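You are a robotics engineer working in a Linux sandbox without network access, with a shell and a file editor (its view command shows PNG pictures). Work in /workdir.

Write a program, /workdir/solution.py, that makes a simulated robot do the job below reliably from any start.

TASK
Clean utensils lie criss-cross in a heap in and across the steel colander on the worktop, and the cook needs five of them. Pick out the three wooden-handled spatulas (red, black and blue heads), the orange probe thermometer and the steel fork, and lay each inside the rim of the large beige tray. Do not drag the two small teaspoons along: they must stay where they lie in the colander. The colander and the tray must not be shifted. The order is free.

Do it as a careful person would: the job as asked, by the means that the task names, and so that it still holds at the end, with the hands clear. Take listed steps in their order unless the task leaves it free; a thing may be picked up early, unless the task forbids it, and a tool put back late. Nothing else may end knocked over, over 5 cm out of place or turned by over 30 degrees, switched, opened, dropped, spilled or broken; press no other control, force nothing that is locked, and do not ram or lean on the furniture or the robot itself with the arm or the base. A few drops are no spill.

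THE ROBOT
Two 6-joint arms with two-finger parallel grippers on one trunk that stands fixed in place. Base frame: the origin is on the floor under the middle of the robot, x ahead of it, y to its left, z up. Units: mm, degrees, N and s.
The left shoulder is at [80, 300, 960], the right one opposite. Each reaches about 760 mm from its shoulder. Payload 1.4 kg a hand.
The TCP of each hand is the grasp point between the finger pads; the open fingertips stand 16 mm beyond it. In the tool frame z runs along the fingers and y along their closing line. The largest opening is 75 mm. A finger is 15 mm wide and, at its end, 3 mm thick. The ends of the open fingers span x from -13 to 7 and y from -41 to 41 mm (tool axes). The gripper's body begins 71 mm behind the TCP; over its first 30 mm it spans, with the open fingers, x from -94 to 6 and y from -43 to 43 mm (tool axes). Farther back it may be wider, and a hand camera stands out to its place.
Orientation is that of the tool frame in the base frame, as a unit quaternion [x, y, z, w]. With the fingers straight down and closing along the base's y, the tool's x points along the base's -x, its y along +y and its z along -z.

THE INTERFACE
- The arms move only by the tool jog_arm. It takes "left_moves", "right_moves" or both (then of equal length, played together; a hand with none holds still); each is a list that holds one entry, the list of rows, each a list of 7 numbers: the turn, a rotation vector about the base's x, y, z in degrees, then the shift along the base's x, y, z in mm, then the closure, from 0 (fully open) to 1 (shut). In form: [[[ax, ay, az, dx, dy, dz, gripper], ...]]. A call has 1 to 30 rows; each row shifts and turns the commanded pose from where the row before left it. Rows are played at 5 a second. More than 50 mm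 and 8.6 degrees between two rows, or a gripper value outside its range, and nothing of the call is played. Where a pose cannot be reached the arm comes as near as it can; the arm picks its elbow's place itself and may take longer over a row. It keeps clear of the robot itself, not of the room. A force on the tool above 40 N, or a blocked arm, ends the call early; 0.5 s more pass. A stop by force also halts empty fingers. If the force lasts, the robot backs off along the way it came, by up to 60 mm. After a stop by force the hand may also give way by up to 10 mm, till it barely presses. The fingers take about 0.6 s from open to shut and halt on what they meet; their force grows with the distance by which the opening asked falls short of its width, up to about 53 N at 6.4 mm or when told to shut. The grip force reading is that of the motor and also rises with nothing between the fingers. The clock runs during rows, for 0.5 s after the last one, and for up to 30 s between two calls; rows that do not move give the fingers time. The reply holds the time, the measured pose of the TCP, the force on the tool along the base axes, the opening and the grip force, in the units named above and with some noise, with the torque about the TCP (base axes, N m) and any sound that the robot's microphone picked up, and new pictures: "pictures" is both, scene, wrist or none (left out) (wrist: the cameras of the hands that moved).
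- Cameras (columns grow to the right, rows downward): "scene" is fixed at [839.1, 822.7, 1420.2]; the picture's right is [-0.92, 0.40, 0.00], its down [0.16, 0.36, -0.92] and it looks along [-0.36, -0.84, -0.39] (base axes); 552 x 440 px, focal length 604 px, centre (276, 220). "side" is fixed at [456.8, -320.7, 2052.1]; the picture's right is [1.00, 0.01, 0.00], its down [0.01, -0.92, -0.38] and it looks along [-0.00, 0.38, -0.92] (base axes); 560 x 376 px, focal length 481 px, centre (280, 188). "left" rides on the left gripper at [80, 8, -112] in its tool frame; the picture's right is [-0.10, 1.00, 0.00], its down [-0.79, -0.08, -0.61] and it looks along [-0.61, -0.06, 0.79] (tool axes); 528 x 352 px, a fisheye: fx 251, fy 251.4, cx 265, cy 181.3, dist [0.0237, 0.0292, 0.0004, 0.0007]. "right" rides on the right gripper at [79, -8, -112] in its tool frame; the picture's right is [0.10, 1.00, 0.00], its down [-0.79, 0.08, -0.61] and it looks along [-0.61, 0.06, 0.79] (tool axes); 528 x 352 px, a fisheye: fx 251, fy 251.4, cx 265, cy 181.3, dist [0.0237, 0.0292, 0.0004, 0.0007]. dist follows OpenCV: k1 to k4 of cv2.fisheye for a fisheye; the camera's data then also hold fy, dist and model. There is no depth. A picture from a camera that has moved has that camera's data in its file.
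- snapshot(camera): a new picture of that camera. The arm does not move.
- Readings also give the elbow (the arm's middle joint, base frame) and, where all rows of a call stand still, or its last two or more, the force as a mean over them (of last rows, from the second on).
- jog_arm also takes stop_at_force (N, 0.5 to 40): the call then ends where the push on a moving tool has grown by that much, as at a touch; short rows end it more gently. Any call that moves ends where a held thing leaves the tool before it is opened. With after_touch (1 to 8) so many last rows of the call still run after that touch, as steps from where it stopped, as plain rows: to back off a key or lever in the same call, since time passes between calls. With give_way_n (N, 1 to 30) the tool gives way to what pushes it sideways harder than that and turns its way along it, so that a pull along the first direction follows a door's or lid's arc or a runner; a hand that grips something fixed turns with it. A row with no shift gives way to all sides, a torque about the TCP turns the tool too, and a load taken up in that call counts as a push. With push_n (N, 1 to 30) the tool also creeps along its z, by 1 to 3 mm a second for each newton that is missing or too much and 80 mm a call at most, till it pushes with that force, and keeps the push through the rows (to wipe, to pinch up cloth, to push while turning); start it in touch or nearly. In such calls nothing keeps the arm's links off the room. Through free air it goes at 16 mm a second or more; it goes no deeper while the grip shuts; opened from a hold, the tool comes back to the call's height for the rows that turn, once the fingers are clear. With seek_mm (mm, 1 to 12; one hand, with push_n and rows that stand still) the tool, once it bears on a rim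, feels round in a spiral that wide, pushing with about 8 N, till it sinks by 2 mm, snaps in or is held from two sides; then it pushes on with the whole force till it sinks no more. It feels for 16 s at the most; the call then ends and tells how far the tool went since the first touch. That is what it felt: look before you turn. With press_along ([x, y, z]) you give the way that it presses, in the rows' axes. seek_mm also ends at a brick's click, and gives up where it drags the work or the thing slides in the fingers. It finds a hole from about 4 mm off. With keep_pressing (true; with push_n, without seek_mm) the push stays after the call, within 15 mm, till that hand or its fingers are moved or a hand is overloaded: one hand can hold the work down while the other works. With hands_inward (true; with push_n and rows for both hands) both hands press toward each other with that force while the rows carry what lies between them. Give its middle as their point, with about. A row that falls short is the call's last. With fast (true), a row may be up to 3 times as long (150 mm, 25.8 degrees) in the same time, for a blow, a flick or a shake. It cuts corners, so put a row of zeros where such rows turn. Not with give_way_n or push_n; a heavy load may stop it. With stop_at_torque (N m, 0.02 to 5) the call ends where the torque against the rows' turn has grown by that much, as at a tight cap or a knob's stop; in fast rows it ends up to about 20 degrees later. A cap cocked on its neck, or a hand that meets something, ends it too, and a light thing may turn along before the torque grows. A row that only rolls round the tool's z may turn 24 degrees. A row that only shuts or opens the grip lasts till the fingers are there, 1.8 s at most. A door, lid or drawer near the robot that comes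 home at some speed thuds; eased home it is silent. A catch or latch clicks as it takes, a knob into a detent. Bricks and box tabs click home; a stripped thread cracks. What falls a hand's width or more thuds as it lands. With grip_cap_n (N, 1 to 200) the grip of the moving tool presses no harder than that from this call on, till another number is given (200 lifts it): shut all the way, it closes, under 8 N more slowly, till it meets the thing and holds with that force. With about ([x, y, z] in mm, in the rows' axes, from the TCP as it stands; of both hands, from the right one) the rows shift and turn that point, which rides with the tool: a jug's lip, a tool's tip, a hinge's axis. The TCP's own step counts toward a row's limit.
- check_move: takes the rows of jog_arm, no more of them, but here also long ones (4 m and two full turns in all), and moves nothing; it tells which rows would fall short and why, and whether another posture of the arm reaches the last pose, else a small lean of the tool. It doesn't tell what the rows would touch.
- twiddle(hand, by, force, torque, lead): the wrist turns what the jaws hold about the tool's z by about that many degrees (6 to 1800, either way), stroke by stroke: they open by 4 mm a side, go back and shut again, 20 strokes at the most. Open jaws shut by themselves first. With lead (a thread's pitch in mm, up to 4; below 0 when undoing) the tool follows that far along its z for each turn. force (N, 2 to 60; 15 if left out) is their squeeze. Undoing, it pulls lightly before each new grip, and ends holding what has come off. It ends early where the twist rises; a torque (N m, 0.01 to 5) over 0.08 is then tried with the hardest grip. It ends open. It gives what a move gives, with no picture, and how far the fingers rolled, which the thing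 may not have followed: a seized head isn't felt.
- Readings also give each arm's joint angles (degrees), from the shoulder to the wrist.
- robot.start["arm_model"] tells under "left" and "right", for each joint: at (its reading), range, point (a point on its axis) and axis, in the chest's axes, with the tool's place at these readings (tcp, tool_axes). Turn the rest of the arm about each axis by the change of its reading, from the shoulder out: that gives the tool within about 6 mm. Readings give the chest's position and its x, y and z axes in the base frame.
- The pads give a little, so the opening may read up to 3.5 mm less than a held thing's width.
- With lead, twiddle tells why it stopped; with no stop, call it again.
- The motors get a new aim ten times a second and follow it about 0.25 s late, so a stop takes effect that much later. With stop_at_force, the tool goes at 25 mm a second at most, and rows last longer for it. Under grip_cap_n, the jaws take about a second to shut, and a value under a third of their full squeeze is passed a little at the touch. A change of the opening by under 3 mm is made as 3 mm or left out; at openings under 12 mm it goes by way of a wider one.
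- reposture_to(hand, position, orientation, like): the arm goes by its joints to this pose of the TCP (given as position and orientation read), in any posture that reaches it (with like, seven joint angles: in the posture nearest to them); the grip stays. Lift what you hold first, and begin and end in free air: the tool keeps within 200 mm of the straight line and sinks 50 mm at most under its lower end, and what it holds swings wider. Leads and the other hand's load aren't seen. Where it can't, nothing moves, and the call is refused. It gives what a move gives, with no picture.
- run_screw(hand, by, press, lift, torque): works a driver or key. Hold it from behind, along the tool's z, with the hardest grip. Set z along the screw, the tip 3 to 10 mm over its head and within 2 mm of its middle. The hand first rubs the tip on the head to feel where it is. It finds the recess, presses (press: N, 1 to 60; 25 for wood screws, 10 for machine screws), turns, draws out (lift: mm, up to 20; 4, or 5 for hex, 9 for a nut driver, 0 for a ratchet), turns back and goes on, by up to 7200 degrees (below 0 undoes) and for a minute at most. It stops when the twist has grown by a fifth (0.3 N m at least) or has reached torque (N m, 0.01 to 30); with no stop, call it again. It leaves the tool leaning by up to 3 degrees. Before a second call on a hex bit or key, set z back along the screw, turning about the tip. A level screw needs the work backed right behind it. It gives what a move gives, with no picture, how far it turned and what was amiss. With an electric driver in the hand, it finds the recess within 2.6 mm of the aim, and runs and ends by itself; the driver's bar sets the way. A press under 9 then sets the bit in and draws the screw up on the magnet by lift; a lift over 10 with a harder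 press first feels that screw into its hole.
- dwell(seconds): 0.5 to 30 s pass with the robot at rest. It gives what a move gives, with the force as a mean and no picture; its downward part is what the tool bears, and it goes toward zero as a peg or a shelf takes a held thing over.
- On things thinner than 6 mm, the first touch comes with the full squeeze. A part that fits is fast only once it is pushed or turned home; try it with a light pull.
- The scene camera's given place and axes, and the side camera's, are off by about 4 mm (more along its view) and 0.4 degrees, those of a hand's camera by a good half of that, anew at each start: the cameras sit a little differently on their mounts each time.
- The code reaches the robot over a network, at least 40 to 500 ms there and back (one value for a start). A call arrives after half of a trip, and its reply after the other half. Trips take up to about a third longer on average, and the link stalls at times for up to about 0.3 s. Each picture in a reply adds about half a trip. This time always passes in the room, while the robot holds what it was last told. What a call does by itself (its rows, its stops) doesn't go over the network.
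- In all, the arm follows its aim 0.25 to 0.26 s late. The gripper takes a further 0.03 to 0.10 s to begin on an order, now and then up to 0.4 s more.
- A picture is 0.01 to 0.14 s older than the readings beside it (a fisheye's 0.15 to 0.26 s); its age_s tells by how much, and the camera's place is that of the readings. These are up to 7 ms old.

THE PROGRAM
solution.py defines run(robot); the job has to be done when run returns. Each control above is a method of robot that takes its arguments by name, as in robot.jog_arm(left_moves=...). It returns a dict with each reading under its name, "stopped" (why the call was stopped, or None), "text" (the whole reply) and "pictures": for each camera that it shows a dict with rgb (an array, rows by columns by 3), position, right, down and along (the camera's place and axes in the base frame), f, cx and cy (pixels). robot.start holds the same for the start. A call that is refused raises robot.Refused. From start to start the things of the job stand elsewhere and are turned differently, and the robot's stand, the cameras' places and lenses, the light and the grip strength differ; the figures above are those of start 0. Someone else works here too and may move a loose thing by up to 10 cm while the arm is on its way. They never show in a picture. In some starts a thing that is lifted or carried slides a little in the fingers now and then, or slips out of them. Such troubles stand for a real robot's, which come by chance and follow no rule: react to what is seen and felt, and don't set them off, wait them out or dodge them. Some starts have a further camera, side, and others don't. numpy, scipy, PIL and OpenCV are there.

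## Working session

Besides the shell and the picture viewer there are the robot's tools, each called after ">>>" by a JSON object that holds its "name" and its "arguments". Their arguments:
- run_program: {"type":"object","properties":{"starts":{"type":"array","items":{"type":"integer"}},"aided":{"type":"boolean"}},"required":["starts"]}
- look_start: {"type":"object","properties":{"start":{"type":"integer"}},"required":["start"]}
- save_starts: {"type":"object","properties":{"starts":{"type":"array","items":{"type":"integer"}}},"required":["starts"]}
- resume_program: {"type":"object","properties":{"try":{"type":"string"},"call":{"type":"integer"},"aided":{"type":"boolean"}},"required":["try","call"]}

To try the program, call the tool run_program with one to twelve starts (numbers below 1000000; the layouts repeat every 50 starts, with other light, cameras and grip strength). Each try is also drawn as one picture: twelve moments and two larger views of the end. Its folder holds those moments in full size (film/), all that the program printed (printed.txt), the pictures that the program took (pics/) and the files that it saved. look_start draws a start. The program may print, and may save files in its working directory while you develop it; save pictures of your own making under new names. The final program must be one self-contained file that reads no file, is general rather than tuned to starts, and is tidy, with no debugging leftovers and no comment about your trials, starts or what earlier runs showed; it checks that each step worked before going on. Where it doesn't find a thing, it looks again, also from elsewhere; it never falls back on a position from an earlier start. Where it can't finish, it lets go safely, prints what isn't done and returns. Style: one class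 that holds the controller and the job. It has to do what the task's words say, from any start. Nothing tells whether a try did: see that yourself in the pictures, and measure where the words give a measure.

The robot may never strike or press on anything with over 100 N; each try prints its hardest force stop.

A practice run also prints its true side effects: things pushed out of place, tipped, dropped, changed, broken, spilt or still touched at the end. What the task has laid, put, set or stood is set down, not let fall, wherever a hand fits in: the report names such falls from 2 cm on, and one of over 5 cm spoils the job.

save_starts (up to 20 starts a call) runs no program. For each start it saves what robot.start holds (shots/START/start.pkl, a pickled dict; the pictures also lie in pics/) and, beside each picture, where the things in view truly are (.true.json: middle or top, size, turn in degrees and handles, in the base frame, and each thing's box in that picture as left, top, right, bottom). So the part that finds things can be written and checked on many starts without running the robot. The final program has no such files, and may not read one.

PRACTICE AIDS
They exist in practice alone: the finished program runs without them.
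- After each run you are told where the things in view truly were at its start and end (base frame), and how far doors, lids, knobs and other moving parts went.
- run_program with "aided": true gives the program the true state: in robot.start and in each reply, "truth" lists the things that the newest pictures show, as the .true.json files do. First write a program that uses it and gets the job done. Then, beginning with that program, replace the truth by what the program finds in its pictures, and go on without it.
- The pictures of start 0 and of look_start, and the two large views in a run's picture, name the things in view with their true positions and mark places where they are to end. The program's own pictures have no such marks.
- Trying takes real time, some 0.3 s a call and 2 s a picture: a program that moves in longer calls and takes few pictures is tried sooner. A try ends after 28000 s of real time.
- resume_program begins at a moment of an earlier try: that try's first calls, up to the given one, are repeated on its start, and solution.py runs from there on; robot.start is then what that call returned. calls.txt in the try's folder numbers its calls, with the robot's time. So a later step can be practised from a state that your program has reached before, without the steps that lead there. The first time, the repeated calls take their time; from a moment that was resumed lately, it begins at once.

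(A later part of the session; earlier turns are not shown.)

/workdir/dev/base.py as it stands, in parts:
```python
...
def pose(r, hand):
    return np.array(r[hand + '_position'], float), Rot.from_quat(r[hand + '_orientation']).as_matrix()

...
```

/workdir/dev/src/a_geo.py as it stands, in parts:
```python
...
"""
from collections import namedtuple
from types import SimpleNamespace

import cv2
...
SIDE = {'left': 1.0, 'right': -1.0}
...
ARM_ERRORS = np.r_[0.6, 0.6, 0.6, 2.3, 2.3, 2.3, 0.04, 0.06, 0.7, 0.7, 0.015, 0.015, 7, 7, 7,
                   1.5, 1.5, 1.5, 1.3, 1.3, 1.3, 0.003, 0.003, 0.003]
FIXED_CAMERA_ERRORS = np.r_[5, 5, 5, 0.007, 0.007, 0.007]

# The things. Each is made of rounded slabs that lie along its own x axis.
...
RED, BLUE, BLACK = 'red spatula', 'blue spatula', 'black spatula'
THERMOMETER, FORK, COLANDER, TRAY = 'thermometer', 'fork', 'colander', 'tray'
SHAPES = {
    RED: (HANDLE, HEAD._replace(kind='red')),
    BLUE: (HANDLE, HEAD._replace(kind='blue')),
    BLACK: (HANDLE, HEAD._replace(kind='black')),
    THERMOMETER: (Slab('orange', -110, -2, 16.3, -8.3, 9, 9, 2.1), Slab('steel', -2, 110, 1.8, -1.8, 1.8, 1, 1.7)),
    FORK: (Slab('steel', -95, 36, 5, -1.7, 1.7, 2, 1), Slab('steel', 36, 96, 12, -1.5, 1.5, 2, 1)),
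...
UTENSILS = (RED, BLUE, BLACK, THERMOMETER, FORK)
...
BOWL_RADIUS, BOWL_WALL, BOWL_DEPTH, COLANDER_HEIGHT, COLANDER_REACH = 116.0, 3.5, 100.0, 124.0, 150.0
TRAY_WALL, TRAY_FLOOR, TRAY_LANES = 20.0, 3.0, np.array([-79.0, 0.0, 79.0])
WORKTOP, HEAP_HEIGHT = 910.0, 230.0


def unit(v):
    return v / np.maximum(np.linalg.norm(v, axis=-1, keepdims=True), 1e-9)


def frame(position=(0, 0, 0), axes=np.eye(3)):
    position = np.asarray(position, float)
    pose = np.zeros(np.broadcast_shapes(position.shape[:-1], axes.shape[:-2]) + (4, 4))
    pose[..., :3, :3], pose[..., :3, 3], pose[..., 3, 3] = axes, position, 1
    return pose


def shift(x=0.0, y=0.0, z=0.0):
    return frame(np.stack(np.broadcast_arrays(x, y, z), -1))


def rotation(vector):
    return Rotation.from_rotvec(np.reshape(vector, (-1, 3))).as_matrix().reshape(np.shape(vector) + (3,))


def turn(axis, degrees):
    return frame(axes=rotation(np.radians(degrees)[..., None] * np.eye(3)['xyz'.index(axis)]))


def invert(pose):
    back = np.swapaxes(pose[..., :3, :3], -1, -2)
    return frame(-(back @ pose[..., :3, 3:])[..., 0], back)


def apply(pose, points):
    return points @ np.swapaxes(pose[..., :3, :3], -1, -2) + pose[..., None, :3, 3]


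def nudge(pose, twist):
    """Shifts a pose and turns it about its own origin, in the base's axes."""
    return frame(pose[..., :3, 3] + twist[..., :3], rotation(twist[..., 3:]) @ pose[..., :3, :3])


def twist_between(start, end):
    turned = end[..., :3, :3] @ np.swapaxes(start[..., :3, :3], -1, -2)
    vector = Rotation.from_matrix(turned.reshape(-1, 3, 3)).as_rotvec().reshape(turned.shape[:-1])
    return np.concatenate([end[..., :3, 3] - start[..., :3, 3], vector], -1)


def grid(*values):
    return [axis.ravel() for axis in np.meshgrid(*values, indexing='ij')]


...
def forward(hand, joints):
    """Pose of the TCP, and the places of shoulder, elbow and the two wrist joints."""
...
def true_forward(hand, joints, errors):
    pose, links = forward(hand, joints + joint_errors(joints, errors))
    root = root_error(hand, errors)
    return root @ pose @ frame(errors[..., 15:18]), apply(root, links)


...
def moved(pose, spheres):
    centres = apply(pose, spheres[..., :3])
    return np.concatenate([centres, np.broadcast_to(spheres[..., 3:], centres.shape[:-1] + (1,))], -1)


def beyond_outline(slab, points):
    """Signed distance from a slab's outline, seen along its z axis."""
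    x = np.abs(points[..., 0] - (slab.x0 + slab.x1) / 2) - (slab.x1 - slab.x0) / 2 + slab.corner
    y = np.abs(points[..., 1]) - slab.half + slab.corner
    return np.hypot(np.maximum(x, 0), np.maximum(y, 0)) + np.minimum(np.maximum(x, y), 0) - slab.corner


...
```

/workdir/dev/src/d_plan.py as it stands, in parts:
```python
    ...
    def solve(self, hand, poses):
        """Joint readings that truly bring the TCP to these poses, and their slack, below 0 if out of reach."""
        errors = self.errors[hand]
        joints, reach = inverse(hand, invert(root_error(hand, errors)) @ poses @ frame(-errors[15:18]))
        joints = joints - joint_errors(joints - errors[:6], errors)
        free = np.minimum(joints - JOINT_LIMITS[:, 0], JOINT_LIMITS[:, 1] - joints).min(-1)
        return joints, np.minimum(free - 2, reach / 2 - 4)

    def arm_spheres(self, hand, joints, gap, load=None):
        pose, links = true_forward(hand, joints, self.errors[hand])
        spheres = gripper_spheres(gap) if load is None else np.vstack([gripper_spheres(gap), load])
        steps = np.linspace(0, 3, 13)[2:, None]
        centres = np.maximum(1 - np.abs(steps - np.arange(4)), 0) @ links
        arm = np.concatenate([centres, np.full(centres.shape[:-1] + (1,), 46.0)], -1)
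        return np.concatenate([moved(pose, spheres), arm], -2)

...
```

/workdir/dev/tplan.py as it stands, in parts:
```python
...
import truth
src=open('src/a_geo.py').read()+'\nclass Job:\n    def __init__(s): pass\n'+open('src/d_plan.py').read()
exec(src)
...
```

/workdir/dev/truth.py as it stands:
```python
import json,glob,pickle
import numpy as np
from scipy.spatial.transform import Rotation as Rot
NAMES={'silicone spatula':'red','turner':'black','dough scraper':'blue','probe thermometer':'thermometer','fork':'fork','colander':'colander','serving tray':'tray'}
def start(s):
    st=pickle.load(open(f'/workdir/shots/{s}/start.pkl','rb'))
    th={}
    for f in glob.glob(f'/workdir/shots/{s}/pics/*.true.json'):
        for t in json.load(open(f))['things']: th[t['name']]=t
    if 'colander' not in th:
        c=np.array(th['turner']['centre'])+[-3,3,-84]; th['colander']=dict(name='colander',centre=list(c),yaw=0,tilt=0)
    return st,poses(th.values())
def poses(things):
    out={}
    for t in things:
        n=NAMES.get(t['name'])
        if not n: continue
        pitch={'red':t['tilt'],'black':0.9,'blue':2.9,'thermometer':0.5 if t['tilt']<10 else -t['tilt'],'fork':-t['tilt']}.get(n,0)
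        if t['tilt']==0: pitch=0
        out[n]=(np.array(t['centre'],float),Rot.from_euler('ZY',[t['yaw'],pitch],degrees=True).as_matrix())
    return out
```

View /workdir/dev/v.png

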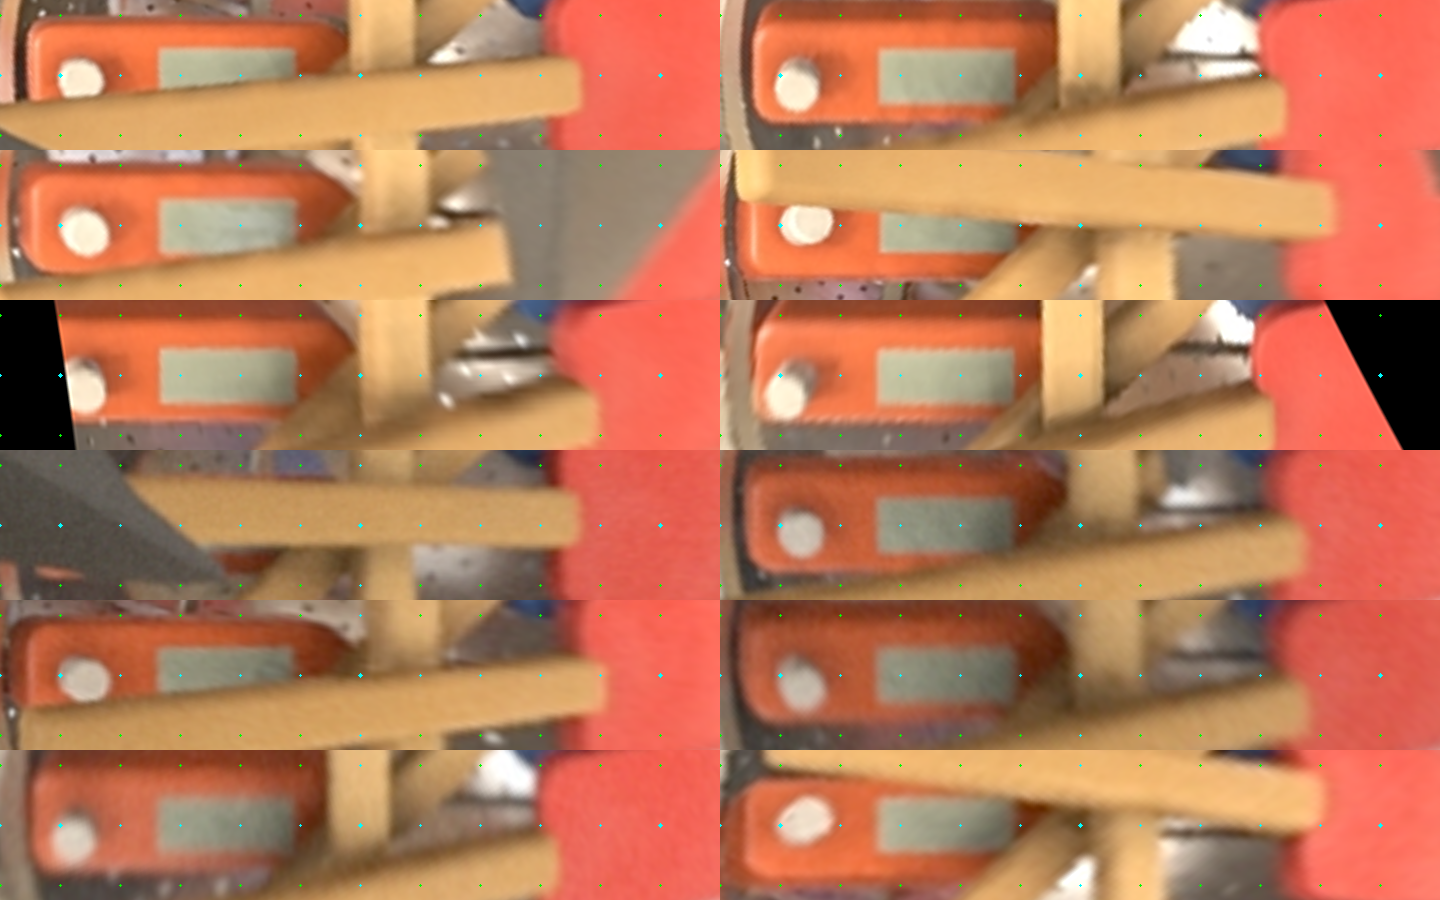

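```bash
cd /workdir/dev
cat > src/b_vis.py <<'E'


def outline(slab, spacing):
    """Points round a slab at half its height, and their outward normals."""
    centres = np.array([(slab.x1, slab.half), (slab.x0, slab.half), (slab.x0, -slab.half), (slab.x1, -slab.half)])
    centres = centres - slab.corner * np.array([(1, 1), (-1, 1), (-1, -1), (1, -1)])
    corner = np.arange(8) // 2
    lengths = np.linalg.norm(np.diff(centres[np.r_[corner, 0]], axis=0), axis=-1) + np.tile((slab.corner * np.pi / 2, 0), 4)
    marks = np.r_[0, np.cumsum(lengths + 1e-6)]
    count = int(marks[-1] / spacing) + 1
    steps = (np.arange(count) + 0.5) * marks[-1] / count
    angles = np.interp(steps, marks, (np.arange(9) + 1) // 2 * np.pi / 2)
    normals = np.stack([np.cos(angles), np.sin(angles), 0 * angles], -1)
    spine = [np.interp(steps, marks, centres[np.r_[corner, 0], k]) for k in (0, 1)]
    return np.stack(spine + [0 * steps + (slab.z0 + slab.z1) / 2], -1) + slab.corner * normals, normals


@cache
def template(name, spacing):
    """For each slab of a thing, the part of its outline that no other slab covers."""
    parts = []
    for slab in SHAPES[name]:
        points, normals = outline(slab, spacing * (2.5 if slab.kind == 'rim' else 1))
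        bare = np.ones(len(points), bool)
        for other in SHAPES[name]:
            if other is not slab and slab.kind != 'rim':
                bare &= beyond_outline(other, points) > 1
        parts.append((slab, points[bare].astype(np.float32), normals[bare].astype(np.float32)))
    return parts


def silhouette(slab, points, normals, eye):
    """Moves outline points to where an eye sees the slab's edge; gives them with the surface's normals."""
    sight = eye[..., None, :] - points
    facing = (normals * sight).sum(-1) * np.sign(sight[..., 2])
    outward = normals * np.abs(sight[..., 2:])
    outward[..., 2] = -facing
    outward = unit(outward)
    edge = points + slab.edge * (outward - normals)
    edge[..., 2] += np.sign(outward[..., 2]) * ((slab.z1 - slab.z0) / 2 - slab.edge)
    return edge, outward


def project(lens, points):
    """Pixels of points that are given in the camera's frame."""
    x, y, z = np.moveaxis(points, -1, 0)
    if lens.get('model') == 'fisheye':
        radius = np.sqrt(x * x + y * y + 1e-9)
        angle = np.arctan2(radius, z)
        square, k = angle * angle, [float(term) for term in lens['dist']]
        scale = angle * (1 + square * (k[0] + square * (k[1] + square * (k[2] + square * k[3])))) / radius
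    else:
        scale = 1 / np.maximum(z, 1)
    return np.stack([float(lens['f']) * scale * x + float(lens['cx']),
                     float(lens.get('fy', lens['f'])) * scale * y + float(lens['cy'])], -1)


def sample(image, pixels):
    flat = pixels.reshape(-1, 2).astype(np.float32) - 0.5
    rows = np.resize(flat, (len(flat) // 512 + 1, 512, 2))
    values = cv2.remap(image, rows, None, cv2.INTER_LINEAR).reshape((-1,) + image.shape[2:])
    return values[:len(flat)].reshape(pixels.shape[:-1] + image.shape[2:])


def feature_maps(image):
    """How much each pixel looks like each colour, and its edge as a vector of twice the normal's angle."""
    logs = np.log(image + 8)
    chroma = logs[..., :2] - logs[..., 1:]
    pale = (image.min(-1) >= np.percentile(image.min(-1), 70)) & (image.max(-1) < 250) & (np.abs(chroma).max(-1) < 0.3)
    if pale.any():
        chroma = chroma - 0.8 * np.median(chroma[pale], 0)
    maps = {kind: np.exp(-(((chroma - centre) ** 2).sum(-1) / spread**2) ** 2 / 8) for kind, (centre, spread) in COLOURS.items()}
    maps['black'] /= 1 + np.exp((image.max(-1) - 115) / 15)
    dx, dy = (cv2.Scharr(np.sqrt(image + 8), -1, *order, scale=1 / 32) for order in ((1, 0), (0, 1)))
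    xx, xy, yy = (cv2.GaussianBlur((a * b).mean(-1), (0, 0), 0.8) for a, b in ((dx, dx), (dx, dy), (dy, dy)))
    maps['edge'] = np.stack([xx - yy, 2 * xy], -1) / (xx + yy + 0.1**2)[..., None]
    return {kind: values.astype(np.float32) for kind, values in maps.items()}


def blurred(view, kind, pixels):
    level = int(round(2 * np.log2(max(pixels, 0.5))))
    if (kind, level) not in view.maps:
        view.maps[kind, level] = cv2.GaussianBlur(view.maps[kind], (0, 0), 2 ** (level / 2))
    return view.maps[kind, level]


def behind_bowl(colander, eye, points):
    """Whether the colander's wall lies between an eye and these points."""
    start, ray = points - colander[:3, 3].astype(points.dtype), unit(eye.astype(points.dtype) - points)
    middle = -(start * ray).sum(-1)
    half = np.sqrt(np.maximum(middle**2 + BOWL_RADIUS**2 - (start * start).sum(-1), 0))
    return np.any([(half > 0) & (way > 8) & (start[..., 2] + way * ray[..., 2] < 2)
                   for way in (middle - half, middle + half)], 0)
E
cat > src/c_see.py <<'E'

    # Seeing.

    def camera_pose(self, view, errors):
        if view.camera not in SIDE:
            return nudge(view.given, errors)
        mount = self.mounts[view.camera] @ frame(errors[..., 18:21], rotation(errors[..., 21:]))
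        return true_forward(view.camera, view.joints, errors)[0] @ mount

    def camera_jacobian(self, view):
        """The camera's twist for a change of each of its errors."""
        errors, steps = self.errors[view.camera], ERRORS[view.camera] / 20
        return twist_between(self.camera_pose(view, errors), self.camera_pose(view, errors + np.diag(steps))).T / steps

    def make_view(self, camera, picture):
        image = cv2.GaussianBlur(picture['rgb'].astype(np.float32), (0, 0), 0.6)
        view = SimpleNamespace(camera=camera, lens=picture, image=image, maps=feature_maps(image), given=picture_pose(picture),
                               joints=self.joints(camera) if camera in SIDE else None, anchors={})
        view.pose = self.camera_pose(view, self.errors[camera])
        robot = np.zeros(image.shape[:2], np.uint8)
        for hand in SIDE:
            spheres = moved(invert(view.pose), self.arm_spheres(hand, self.joints(hand), self.gap(hand)))
            ranges = np.linalg.norm(spheres[:, :3], axis=-1)
            radii = picture['f'] * (spheres[:, 3] + (2.5 if hand == camera else 6)) / ranges
            for pixel, radius, ahead in zip(project(picture, spheres[:, :3]), radii, spheres[:, 2] > spheres[:, 3] + 30):
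                if ahead:
                    cv2.circle(robot, tuple(np.clip(pixel, -9999, 9999).astype(int)), int(radius + 1), 1, -1)
        view.free = 1 - cv2.morphologyEx(robot, cv2.MORPH_CLOSE, np.ones((9, 9), np.uint8))
        view.free[:4], view.free[-4:], view.free[:, :4], view.free[:, -4:] = 0, 0, 0, 0
        return view

    def contour(self, view, part, poses):
        """A slab's edge at these poses: its points, their pixels, and the pixel step for 1 mm outward."""
        local = (invert(view.pose) @ poses).astype(np.float32)
        edge, outward = silhouette(*part, invert(local)[..., :3, 3].astype(np.float32))
        pixels = project(view.lens, apply(local, edge))
        return apply(poses.astype(np.float32), edge), pixels, project(view.lens, apply(local, edge + outward)) - pixels

    def uncovered(self, view, name):
        """The part of a picture that neither the robot nor a thing that is easier to find accounts for."""
        mask = view.free.copy()
        for other in () if name in (RED, BLUE) else UTENSILS[:list(SHAPES).index(name)]:
            for part in template(other, 10) if other in self.pose else ():
                _, pixels, steps = self.contour(view, part, self.pose[other])
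                if np.abs(pixels).max() < 2000:
                    cv2.fillPoly(mask, [(pixels + 2.5 * steps).astype(np.int32)], 0)
        return mask.astype(np.float32)

    def seen(self, view, name, mask, points, pixels):
        visible = sample(mask, pixels) > 0.99
        if name != COLANDER and COLANDER in self.pose:
            visible &= ~behind_bowl(self.pose[COLANDER], view.pose[:3, 3], points)
        return visible

    def evidence(self, name, poses, views, masks, blur):
        """For each pose, how much of the thing's outline the views confirm, and how much they could show."""
        support, shown = np.zeros((2, len(poses)))
        for view, mask in zip(views, masks):
            scale = view.lens['f'] / np.median(np.linalg.norm(poses[:, :3, 3] - view.pose[:3, 3], axis=-1))
            width = max(blur * scale, 0.7 + blur / 6)
            parts = template(name, 24 if blur > 3 else 12)
            for part, share in zip(parts, SHARES[name]):
                slab = part[0]
                points, pixels, steps = self.contour(view, part, poses)
                if slab.kind in COLOURS:
                    colour = blurred(view, slab.kind, width)
                    value = sample(colour, pixels - min(2.5 + blur, slab.half - 2) * steps)
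                    value -= (0.3 if slab.kind == 'black' else 0.8) * sample(colour, pixels + (2.5 + 1.5 * blur) * steps)
                else:
                    x, y = np.moveaxis(unit(steps), -1, 0)
                    edge = sample(blurred(view, 'edge', width), pixels)
                    value = edge[..., 0] * (x * x - y * y) + edge[..., 1] * 2 * x * y
                visible = self.seen(view, name, mask, points, pixels)
                support += share * (value * visible).mean(-1)
                shown += share * visible.mean(-1)
            if name == THERMOMETER:
                pixels = project(view.lens, apply(invert(view.pose) @ poses, DISPLAY_MARKS[:, :3]))
                support += (sample(blurred(view, 'orange', width), pixels) * sample(mask, pixels)) @ DISPLAY_MARKS[:, 3]
        return support, shown

    def search(self, name, views, seeds, blur):
        """Climbs from seed poses to the one that the views confirm best."""
        masks = [self.uncovered(view, name) for view in views]
        loose = np.array([1, 1, 1, 0.02, 0.008, 0.008]) if name in UTENSILS else np.array([1, 1, 0.5, 0, 0, 0.005])
        poses, count = seeds, 900 if len(seeds) > 1000 else 300
        while True:
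            parts = [self.evidence(name, poses[k:k + 5000], views, masks, blur) for k in range(0, len(poses), 5000)]
            support, shown = np.concatenate(parts, -1)
            scores = support - 0.25 / (1 + blur / 4) * shown - self.implausibility(name, poses)
            order = np.argsort(-scores)
            if blur < 1.3:
                k = order[0]
                return SimpleNamespace(pose=poses[k], score=scores[k], quality=support[k] / (shown[k] + 0.1), shown=shown[k])
            blur *= 0.8
            parents = poses[order[(self.rng.random(count) ** 2 * count / 10).astype(int)]]
            twists = self.rng.normal(0, blur * loose, (count, 6)) * self.rng.random((count, 1))
            poses = parents @ frame(twists[:, :3], rotation(twists[:, 3:]))

    def implausibility(self, name, poses):
        """Things lie on or just over the worktop, and most likely upright."""
        height = poses[:, 2, 3] - WORKTOP
        if name not in UTENSILS:
            return ((height - (TRAY_FLOOR if name == TRAY else COLANDER_HEIGHT + 10)) / 80) ** 2
        return 0.1 * poses[:, 2, 1] ** 2 + (np.minimum(height, 0) / 30) ** 2

    def seeds(self, name, views):
        """Poses all over the worktop at which a thing may lie."""
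        if name == COLANDER:
            x, y, z = grid(np.arange(300, 860, 10), np.arange(-600, 601, 10), WORKTOP + COLANDER_HEIGHT + np.array([0, 16]))
            return shift(x, y, z)
        if name == TRAY:
            x, y, heading = grid(np.arange(350, 780, 16), np.arange(-640, 641, 16), np.arange(-90, 90, 7.5))
            return shift(x, y, WORKTOP + TRAY_FLOOR) @ turn('z', heading)
        slab = SHAPES[name][1 if name in (RED, BLUE) else 0]
        points = self.rng.uniform((200, -700, WORKTOP), (900, 700, WORKTOP + HEAP_HEIGHT), (200000, 3)).astype(np.float32)
        votes = np.zeros(len(points))
        for view in views:
            pixels = project(view.lens, apply(invert(view.pose).astype(np.float32), points))
            votes += (sample(blurred(view, slab.kind, 3), pixels) - 0.3) * sample(self.uncovered(view, name), pixels)
        points = points[self.rng.choice(np.argsort(-votes - 0.3 * self.rng.random(len(votes)))[:1000], 15000)]
        heading, along = self.rng.uniform((0, slab.x0 + 25), (360, slab.x1 - 25), (len(points), 2)).T
        return frame(points) @ turn('z', heading) @ turn('y', self.rng.normal(0, 15, len(points))) @ shift(-along)

    def measure(self, view, name, mask, width):
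        """Matches a thing's outline with the picture's edges: points, pixel normals, offsets and weights."""
        found = []
        for part in template(name, 7):
            points, pixels, steps = self.contour(view, part, self.pose[name])
            visible = self.seen(view, name, mask, points, pixels)
            if visible.any():
                normals, scale = unit(steps[visible]), np.maximum(np.linalg.norm(steps[visible], axis=-1), 1)[:, None]
                offsets = np.arange(-int(5 * width * scale.max()) - 6, int(5 * width * scale.max()) + 7) / 2
                probes = pixels[visible, None] + offsets[:, None] * normals[:, None]
                along = normals[:, None, ::-1] * np.float32([1.2, -1.2])
                profile = sum(sample(view.image, probes + k * along) for k in (-1, 0, 1)) / 3
                slope = np.linalg.norm(profile[:, 4:-2] - profile[:, 2:-4], axis=-1)
                before, here, after = slope[:, :-2], slope[:, 1:-1], slope[:, 2:]
                peak = (here >= before) & (here > after) & (sample(mask, probes[:, 4:-4]) > 0.99)
                offsets = offsets[4:-4] + peak * 0.25 * (after - before) / np.maximum(2 * here - after - before, 1e-3)
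                weights = peak * here**2 / (here**2 + 12**2) * np.exp(-0.5 * (offsets / (width * scale)) ** 2)
                if part[0].kind in COLOURS:
                    colour = sample(view.maps[part[0].kind], probes)
                    weights *= np.clip(colour[:, :-8] - colour[:, 8:] * (part[0].kind != 'black'), 0, 1)
                total = weights.sum(-1)
                found.append((points[visible], normals, (weights * offsets).sum(-1) / (total + 1e-9),
                              total / (total + 0.3) / (1.5 * width * scale[:, 0]) ** 2))
        return [np.concatenate(column) for column in zip(*found)]

    def measure_anchors(self, view, name, mask, width):
        """The same for the pixels at which a search in this view alone has found the thing's corners."""
        if name not in view.anchors:
            return []
        points = apply(self.pose[name], ANCHORS)
        offsets = view.anchors[name] - project(view.lens, apply(invert(view.pose), points))
        weights = 1 / (3**2 + (offsets**2).sum(-1).mean() / width**2)
        return np.repeat(points, 2, 0), np.tile(np.eye(2), (len(points), 1)), offsets.ravel(), np.full(offsets.size, weights)

    def update(self, views, names, measure, widths):
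        """One iterated filter step on the errors of arms and cameras and the poses of the things."""
        size, errors, poses = len(self.covariance), dict(self.errors), dict(self.pose)
        prior = block_diag(np.linalg.inv(self.covariance), *[np.diag(VIEW_ERRORS**-2.0)] * len(views))
        masks = [{name: self.uncovered(view, name) for name in names} for view in views]
        change = np.zeros(len(prior))
        for width in widths:
            normal, gradient = prior.copy(), -prior @ change
            for k, view in enumerate(views):
                camera, own = self.camera_jacobian(view), size + 6 * k + np.arange(6)
                for name in names:
                    match = measure(view, name, masks[k][name], width)
                    if not match:
                        continue
                    points, normals, offsets, weights = match
                    probes = project(view.lens, apply(invert(view.pose), points + 0.1 * np.eye(4, 3)[:, None]))
                    pull = 10 * ((probes[:3] - probes[3]) * normals).sum(-1).T
                    by_camera = -np.hstack([pull, np.cross(points - view.pose[:3, 3], pull)])
                    rows = np.hstack([by_camera @ camera, by_camera, pull, np.cross(points - self.pose[name][:3, 3], pull)])
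                    columns = np.r_[self.block[view.camera], own, self.block[name]]
                    normal[np.ix_(columns, columns)] += rows.T @ (rows * weights[:, None])
                    gradient[columns] += rows.T @ (weights * offsets)
            change += np.linalg.solve(normal, gradient)
            self.errors = {camera: errors[camera] + change[self.block[camera]] for camera in errors}
            self.pose = {name: nudge(poses[name], change[self.block[name]]) for name in poses}
            for view, own in zip(views, change[size:].reshape(-1, 6)):
                view.pose = nudge(self.camera_pose(view, self.errors[view.camera]), own)
        self.covariance = np.linalg.inv(normal)[:size, :size]

    def assume(self, name, pose, spread=None):
        """Starts a thing's estimate anew, with a spread that is given in its own axes."""
        block, axes = self.block[name], block_diag(pose[:3, :3], pose[:3, :3])
        self.pose[name] = pose
        self.covariance[block], self.covariance[:, block] = 0, 0
        self.covariance[np.ix_(block, block)] = axes * (NEW_SPREAD[name] if spread is None else spread) ** 2 @ axes.T

    def doubt(self, view, name):
        """By how many mm the camera may be off against a thing."""
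        lever = np.cross(np.eye(3), self.pose[name][:3, 3] - view.pose[:3, 3]).T
        rows = np.hstack([np.c_[np.eye(3), lever] @ self.camera_jacobian(view), -np.eye(3, 6)])
        columns = np.r_[self.block[view.camera], self.block[name]]
        return np.sqrt(np.trace(rows @ self.covariance[np.ix_(columns, columns)] @ rows.T))
E
python - <<'E'
p='src/a_geo.py'; s=open(p).read()
s=s.replace("from collections import namedtuple\n","from collections import namedtuple\nfrom functools import cache\n")
s=s.replace('''FIXED_CAMERA_ERRORS = np.r_[5, 5, 5, 0.007, 0.007, 0.007]
''','''FIXED_CAMERA_ERRORS = np.r_[4, 4, 4, 0.006, 0.006, 0.006]
ERRORS = {'left': ARM_ERRORS, 'right': ARM_ERRORS, 'scene': FIXED_CAMERA_ERRORS, 'side': FIXED_CAMERA_ERRORS}
VIEW_ERRORS = np.r_[0.7, 0.7, 0.7, 0.002, 0.002, 0.002]
''')
s=s.replace('''WORKTOP, HEAP_HEIGHT = 910.0, 230.0
''','''WORKTOP, HEAP_HEIGHT = 910.0, 230.0

# How the things look. A colour is a centre and a spread in log(red / green) and log(green / blue).
COLOURS = {'red': ((1.0, 0.03), 0.22), 'blue': ((-0.55, -0.58), 0.22), 'wood': ((0.25, 0.41), 0.13),
           'orange': ((0.76, 0.42), 0.18), 'black': ((0.0, 0.0), 0.12)}
SHARES = {RED: (0.5, 0.5), BLUE: (0.5, 0.5), BLACK: (0.7, 0.3), THERMOMETER: (0.85, 0.15), FORK: (0.6, 0.4),
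          COLANDER: (0.5, 0.5), TRAY: (1.0,)}
DISPLAY_MARKS = np.array([(-77, 0, 9, 0.12), (-94, 0, 12, -0.04), (-42, 0, 9, -0.04), (-31, 0, 9, -0.04)])
ANCHORS = np.array([(-145.0, 0, 0), (60, 0, 0), (130, 30, 0), (130, -30, 0)])
NEW_SPREAD = dict.fromkeys(UTENSILS, np.r_[15, 15, 15, 0.2, 0.15, 0.15])
NEW_SPREAD.update({COLANDER: np.r_[15, 15, 10, 0.015, 0.015, 0.001], TRAY: np.r_[15, 15, 5, 0.003, 0.003, 0.1]})
''')
s=s.replace('''def grid(*values):''','''def picture_pose(picture):
    left, _, right = np.linalg.svd(np.stack([picture['right'], picture['down'], picture['along']], -1))
    return frame(picture['position'], left @ right)


def grid(*values):''')
open(p,'w').write(s)
E
cat > src/b2_class.py <<'E'


class Trouble(Exception):
    """A step did not work."""


class UtensilJob:
    """Controller and job."""

    def __init__(self, robot):
        self.robot, self.state = robot, robot.start
        self.rng = np.random.default_rng(0)
        pictures = robot.start['pictures']
        self.fixed = [camera for camera in ('scene', 'side') if camera in pictures]
        self.mounts = {hand: invert(forward(hand, self.joints(hand))[0]) @ picture_pose(pictures[hand]) for hand in SIDE}
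        self.errors = {camera: 0 * spread for camera, spread in ERRORS.items()}
        self.pose = {}
        spreads = {**ERRORS, **NEW_SPREAD}
        ends = np.cumsum([len(spread) for spread in spreads.values()])
        self.block = {name: np.arange(end - len(spreads[name]), end) for name, end in zip(spreads, ends)}
        self.covariance = np.diag(np.concatenate(list(spreads.values())) ** 2)

    def joints(self, hand):
        return np.delete(np.array(self.state[hand + '_joint angles'], float), 2)

    def gap(self, hand):
        return self.state[hand + '_finger_gap']
E
cat > lib.py <<'E'
import sys,time,pickle,glob,os; sys.path.insert(0,'/workdir/dev')
import truth
SRC=''.join(open(f).read() for f in sorted(glob.glob('/workdir/dev/src/*.py')))
open('/workdir/dev/built.py','w').write(SRC)
from built import *
np.set_printoptions(precision=2,suppress=True,linewidth=200)
NM={'red':RED,'blue':BLUE,'black':BLACK,'thermometer':THERMOMETER,'fork':FORK,'colander':COLANDER,'tray':TRAY}
def world(o):
    P={NM[k]:frame(p,R) for k,(p,R) in o.items()}
    if COLANDER in P: P[COLANDER]=P[COLANDER]@shift(z=62)
    if TRAY in P: P[TRAY]=P[TRAY]@shift(z=-11)
    return P
def err(a,b,name=None):
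    if name==COLANDER: return np.linalg.norm(a[:3,3]-b[:3,3])
    e=np.array([[-120.,0,0],[120,0,0]]); d=np.linalg.norm(apply(a,e)-apply(b,e),axis=1).max()
    return min(d,np.linalg.norm(apply(a,e)-apply(b,-e),axis=1).max()) if name==TRAY else d
def draw(j,v,z=1.5,poses=None,dots=1):
    im=cv2.resize((255*(v.lens['rgb'][...,::-1]/255)**.75*(.6+.4*v.free[...,None])).astype(np.uint8),None,fx=z,fy=z,interpolation=cv2.INTER_CUBIC)
    for n,P in (j.pose if poses is None else poses).items():
        for part in template(n,7):
            W,px,_=j.contour(v,part,P)
            for u in px[np.abs(px).max(1)<3000]: cv2.circle(im,tuple(np.round((u*z-.5)*8).astype(int)),6*dots,(0,255,0) if n!=FORK else (255,0,255),-1,cv2.LINE_AA,3)
    return im
def tile(ims,nc):
    h=max(i.shape[0] for i in ims); w=max(i.shape[1] for i in ims)
    ims=[cv2.copyMakeBorder(i,0,h-i.shape[0],0,w-i.shape[1],0) for i in ims]; ims+=[ims[0]*0]*(-len(ims)%nc)
    return np.vstack([np.hstack(ims[i:i+nc]) for i in range(0,len(ims),nc)])
E
cat > t2.py <<'E'
from lib import *
for s in map(int,sys.argv[1:]):
    st,o=truth.start(s); T=world(o); j=UtensilJob(SimpleNamespace(start=st)); t=time.time()
    v=j.make_view('scene',st['pictures']['scene']); txt=''
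    for n in (RED,BLUE,BLACK,THERMOMETER,COLANDER,TRAY):
        f=j.search(n,[v],j.seeds(n,[v]),8); j.pose[n]=f.pose
        e=np.array([[-120.,0,0],[120,0,0]]); px=lambda P:project(v.lens,apply(invert(v.pose)@P,e*(n in UTENSILS)))
        txt+=' %s q%.2f e%3.0f/%3.0fpx'%(n[:3],f.quality,err(f.pose,T[n],n),np.abs(px(f.pose)-px(T[n])).max()) if n in T else ''
    print(s,txt,'%.1fs'%(time.time()-t))
E
python t2.py 0 1 2 3 9 16 20 23 40 45
```

```text
Traceback (most recent call last):
  File "/workdir/dev/t2.py", line 4, in <module>
    v=j.make_view('scene',st['pictures']['scene']); txt=''
      ^^^^^^^^^^^
AttributeError: 'UtensilJob' object has no attribute 'make_view'
```

```bash
cd /workdir/dev; mv src/b2_class.py src/bb_class.py; mv src/b_vis.py src/ba_vis.py; python t2.py 0 1 2 3 9 16 20 23 40 45
```

```text
0  red q0.79 e 16/ 11px blu q0.67 e 78/  5px bla q0.77 e 44/  3px the q0.56 e254/106px col q0.33 e490/136px tra q0.69 e  9/  3px 1.5s
1  red q0.47 e445/ 72px blu q0.37 e281/113px bla q0.65 e546/ 67px the q0.76 e296/ 99px col q0.46 e411/ 30px tra q0.77 e 10/  6px 1.6s
2  red q0.69 e 36/  3px blu q0.47 e 60/ 15px bla q0.73 e351/ 56px the q0.67 e399/ 79px col q0.38 e395/113px tra q0.76 e  8/  3px 1.5s
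3  red q0.79 e  5/  4px blu q0.71 e  9/  4px bla q0.78 e  7/  5px the q0.81 e248/148px col q0.62 e 16/  4px tra q0.35 e620/108px 1.4s
9  red q0.53 e406/ 18px blu q0.45 e222/ 19px bla q0.69 e187/ 23px the q0.64 e255/ 62px col q0.34 e533/119px tra q0.80 e 11/  4px 1.7s
16  red q0.37 e317/  2px blu q0.32 e251/ 57px bla q0.55 e627/ 29px the q0.56 e179/ 54px col q0.55 e229/ 75px tra q0.79 e 13/  1px 1.6s
20  red q0.49 e 79/  8px blu q0.45 e162/ 51px bla q0.60 e311/ 35px the q0.61 e449/ 63px col q0.56 e188/ 65px tra q0.77 e 12/  3px 1.2s
23  red q0.65 e126/ 12px blu q0.54 e117/ 53px bla q0.74 e594/ 18px the q0.81 e384/ 79px col q0.46 e565/107px tra q0.64 e484/136px 1.2s
40  red q0.59 e104/  4px blu q0.55 e245/ 69px bla q0.66 e389/ 94px the q0.50 e459/193px col q0.58 e182/ 84px tra q0.72 e  4/  2px 1.7s
45  red q0.53 e234/  6px blu q0.46 e241/ 26px bla q0.65 e259/ 43px the q0.71 e375/ 78px col q0.45 e294/117px tra q0.74 e  6/  2px 1.3s
```

```bash
cd /workdir/dev; cat > t2.py <<'E'
from lib import *
ims=[]
for s in map(int,sys.argv[1:]):
    st,o=truth.start(s); T=world(o); j=UtensilJob(SimpleNamespace(start=st)); t=time.time()
    v=j.make_view('scene',st['pictures']['scene']); txt=''; F={}
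    for n in (RED,BLUE,BLACK,THERMOMETER,COLANDER,TRAY):
        f=j.search(n,[v],j.seeds(n,[v]),8); F[n]=f.pose
        if n not in T: continue
        g=j.search(n,[v],T[n][None],3); j.pose[n]=T[n]
        txt+=' %s %.2f/%.2f e%3.0f'%(n[:3],f.score,g.score,err(f.pose,T[n],n))
    print(s,txt,'%.1fs'%(time.time()-t))
    ims.append(draw(j,v,1,F)); m=v.maps; ims.append((255*np.clip(np.stack([m['blue']+.3*m['black'],m['wood']+.3*m['black']+.4*m['orange'],m['red']+m['orange']+.3*m['black']],-1),0,1)).astype(np.uint8))
    ims.append((127+127*np.dstack([m['edge'],np.linalg.norm(m['edge'],axis=-1)*2-1])).astype(np.uint8))
cv2.imwrite('v.png',tile(ims,3))
E
python t2.py 0 1 23
```

```text
Traceback (most recent call last):
  File "/workdir/dev/t2.py", line 9, in <module>
    g=j.search(n,[v],T[n][None],3); j.pose[n]=T[n]
  File "/workdir/dev/built.py", line 506, in search
    parents = poses[order[(self.rng.random(count) ** 2 * count / 10).astype(int)]]
                    ~~~~~^^^^^^^^^^^^^^^^^^^^^^^^^^^^^^^^^^^^^^^^^^^^^^^^^^^^^^^^
IndexError: index 7 is out of bounds for axis 0 with size 1
```

View /workdir/dev/v.png

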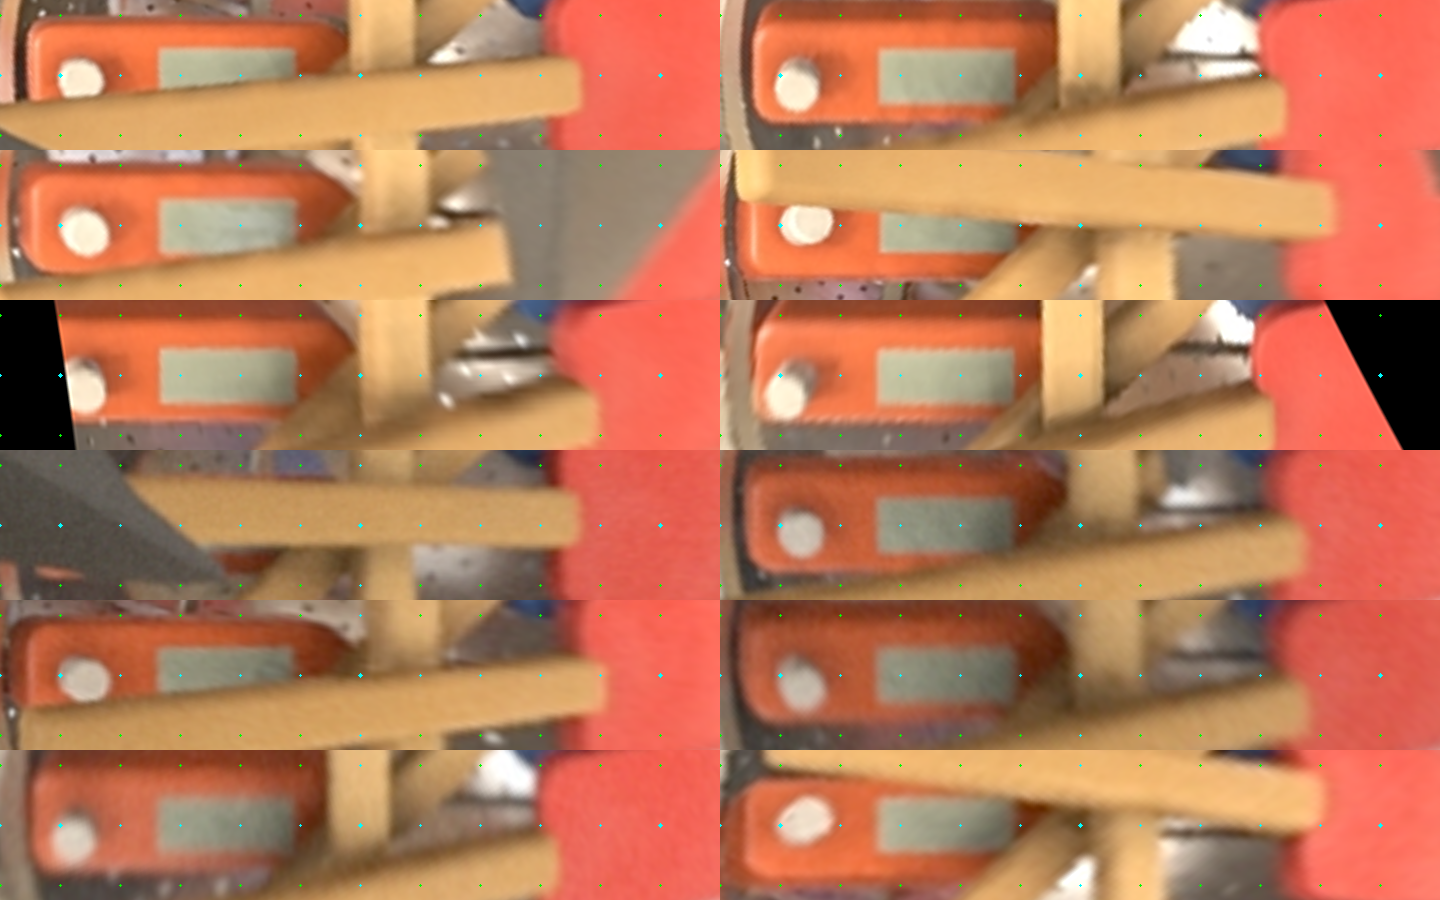

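```bash
cd /workdir/dev; sed -i 's/T\[n\]\[None\],3)/T[n][None].repeat(50,0),4)/' t2.py; python t2.py 0 1 23
```

```text
0  red 0.67/0.71 e 16 blu 0.60/0.59 e 29 bla 0.59/0.60 e 17 the 0.38/0.16 e546 col 0.16/0.31 e495 tra 0.48/0.48 e  7 1.7s
1  red 0.32/0.47 e445 blu 0.17/0.18 e284 bla 0.61/0.41 e558 the 0.65/0.45 e363 col 0.30/0.33 e411 tra 0.64/0.64 e 10 1.7s
23  red 0.47/0.47 e126 blu 0.27/0.14 e324 bla 0.51/0.26 e332 the 0.69/0.33 e330 col 0.29/0.20 e570 tra 0.59/0.59 e 10 1.4s
```

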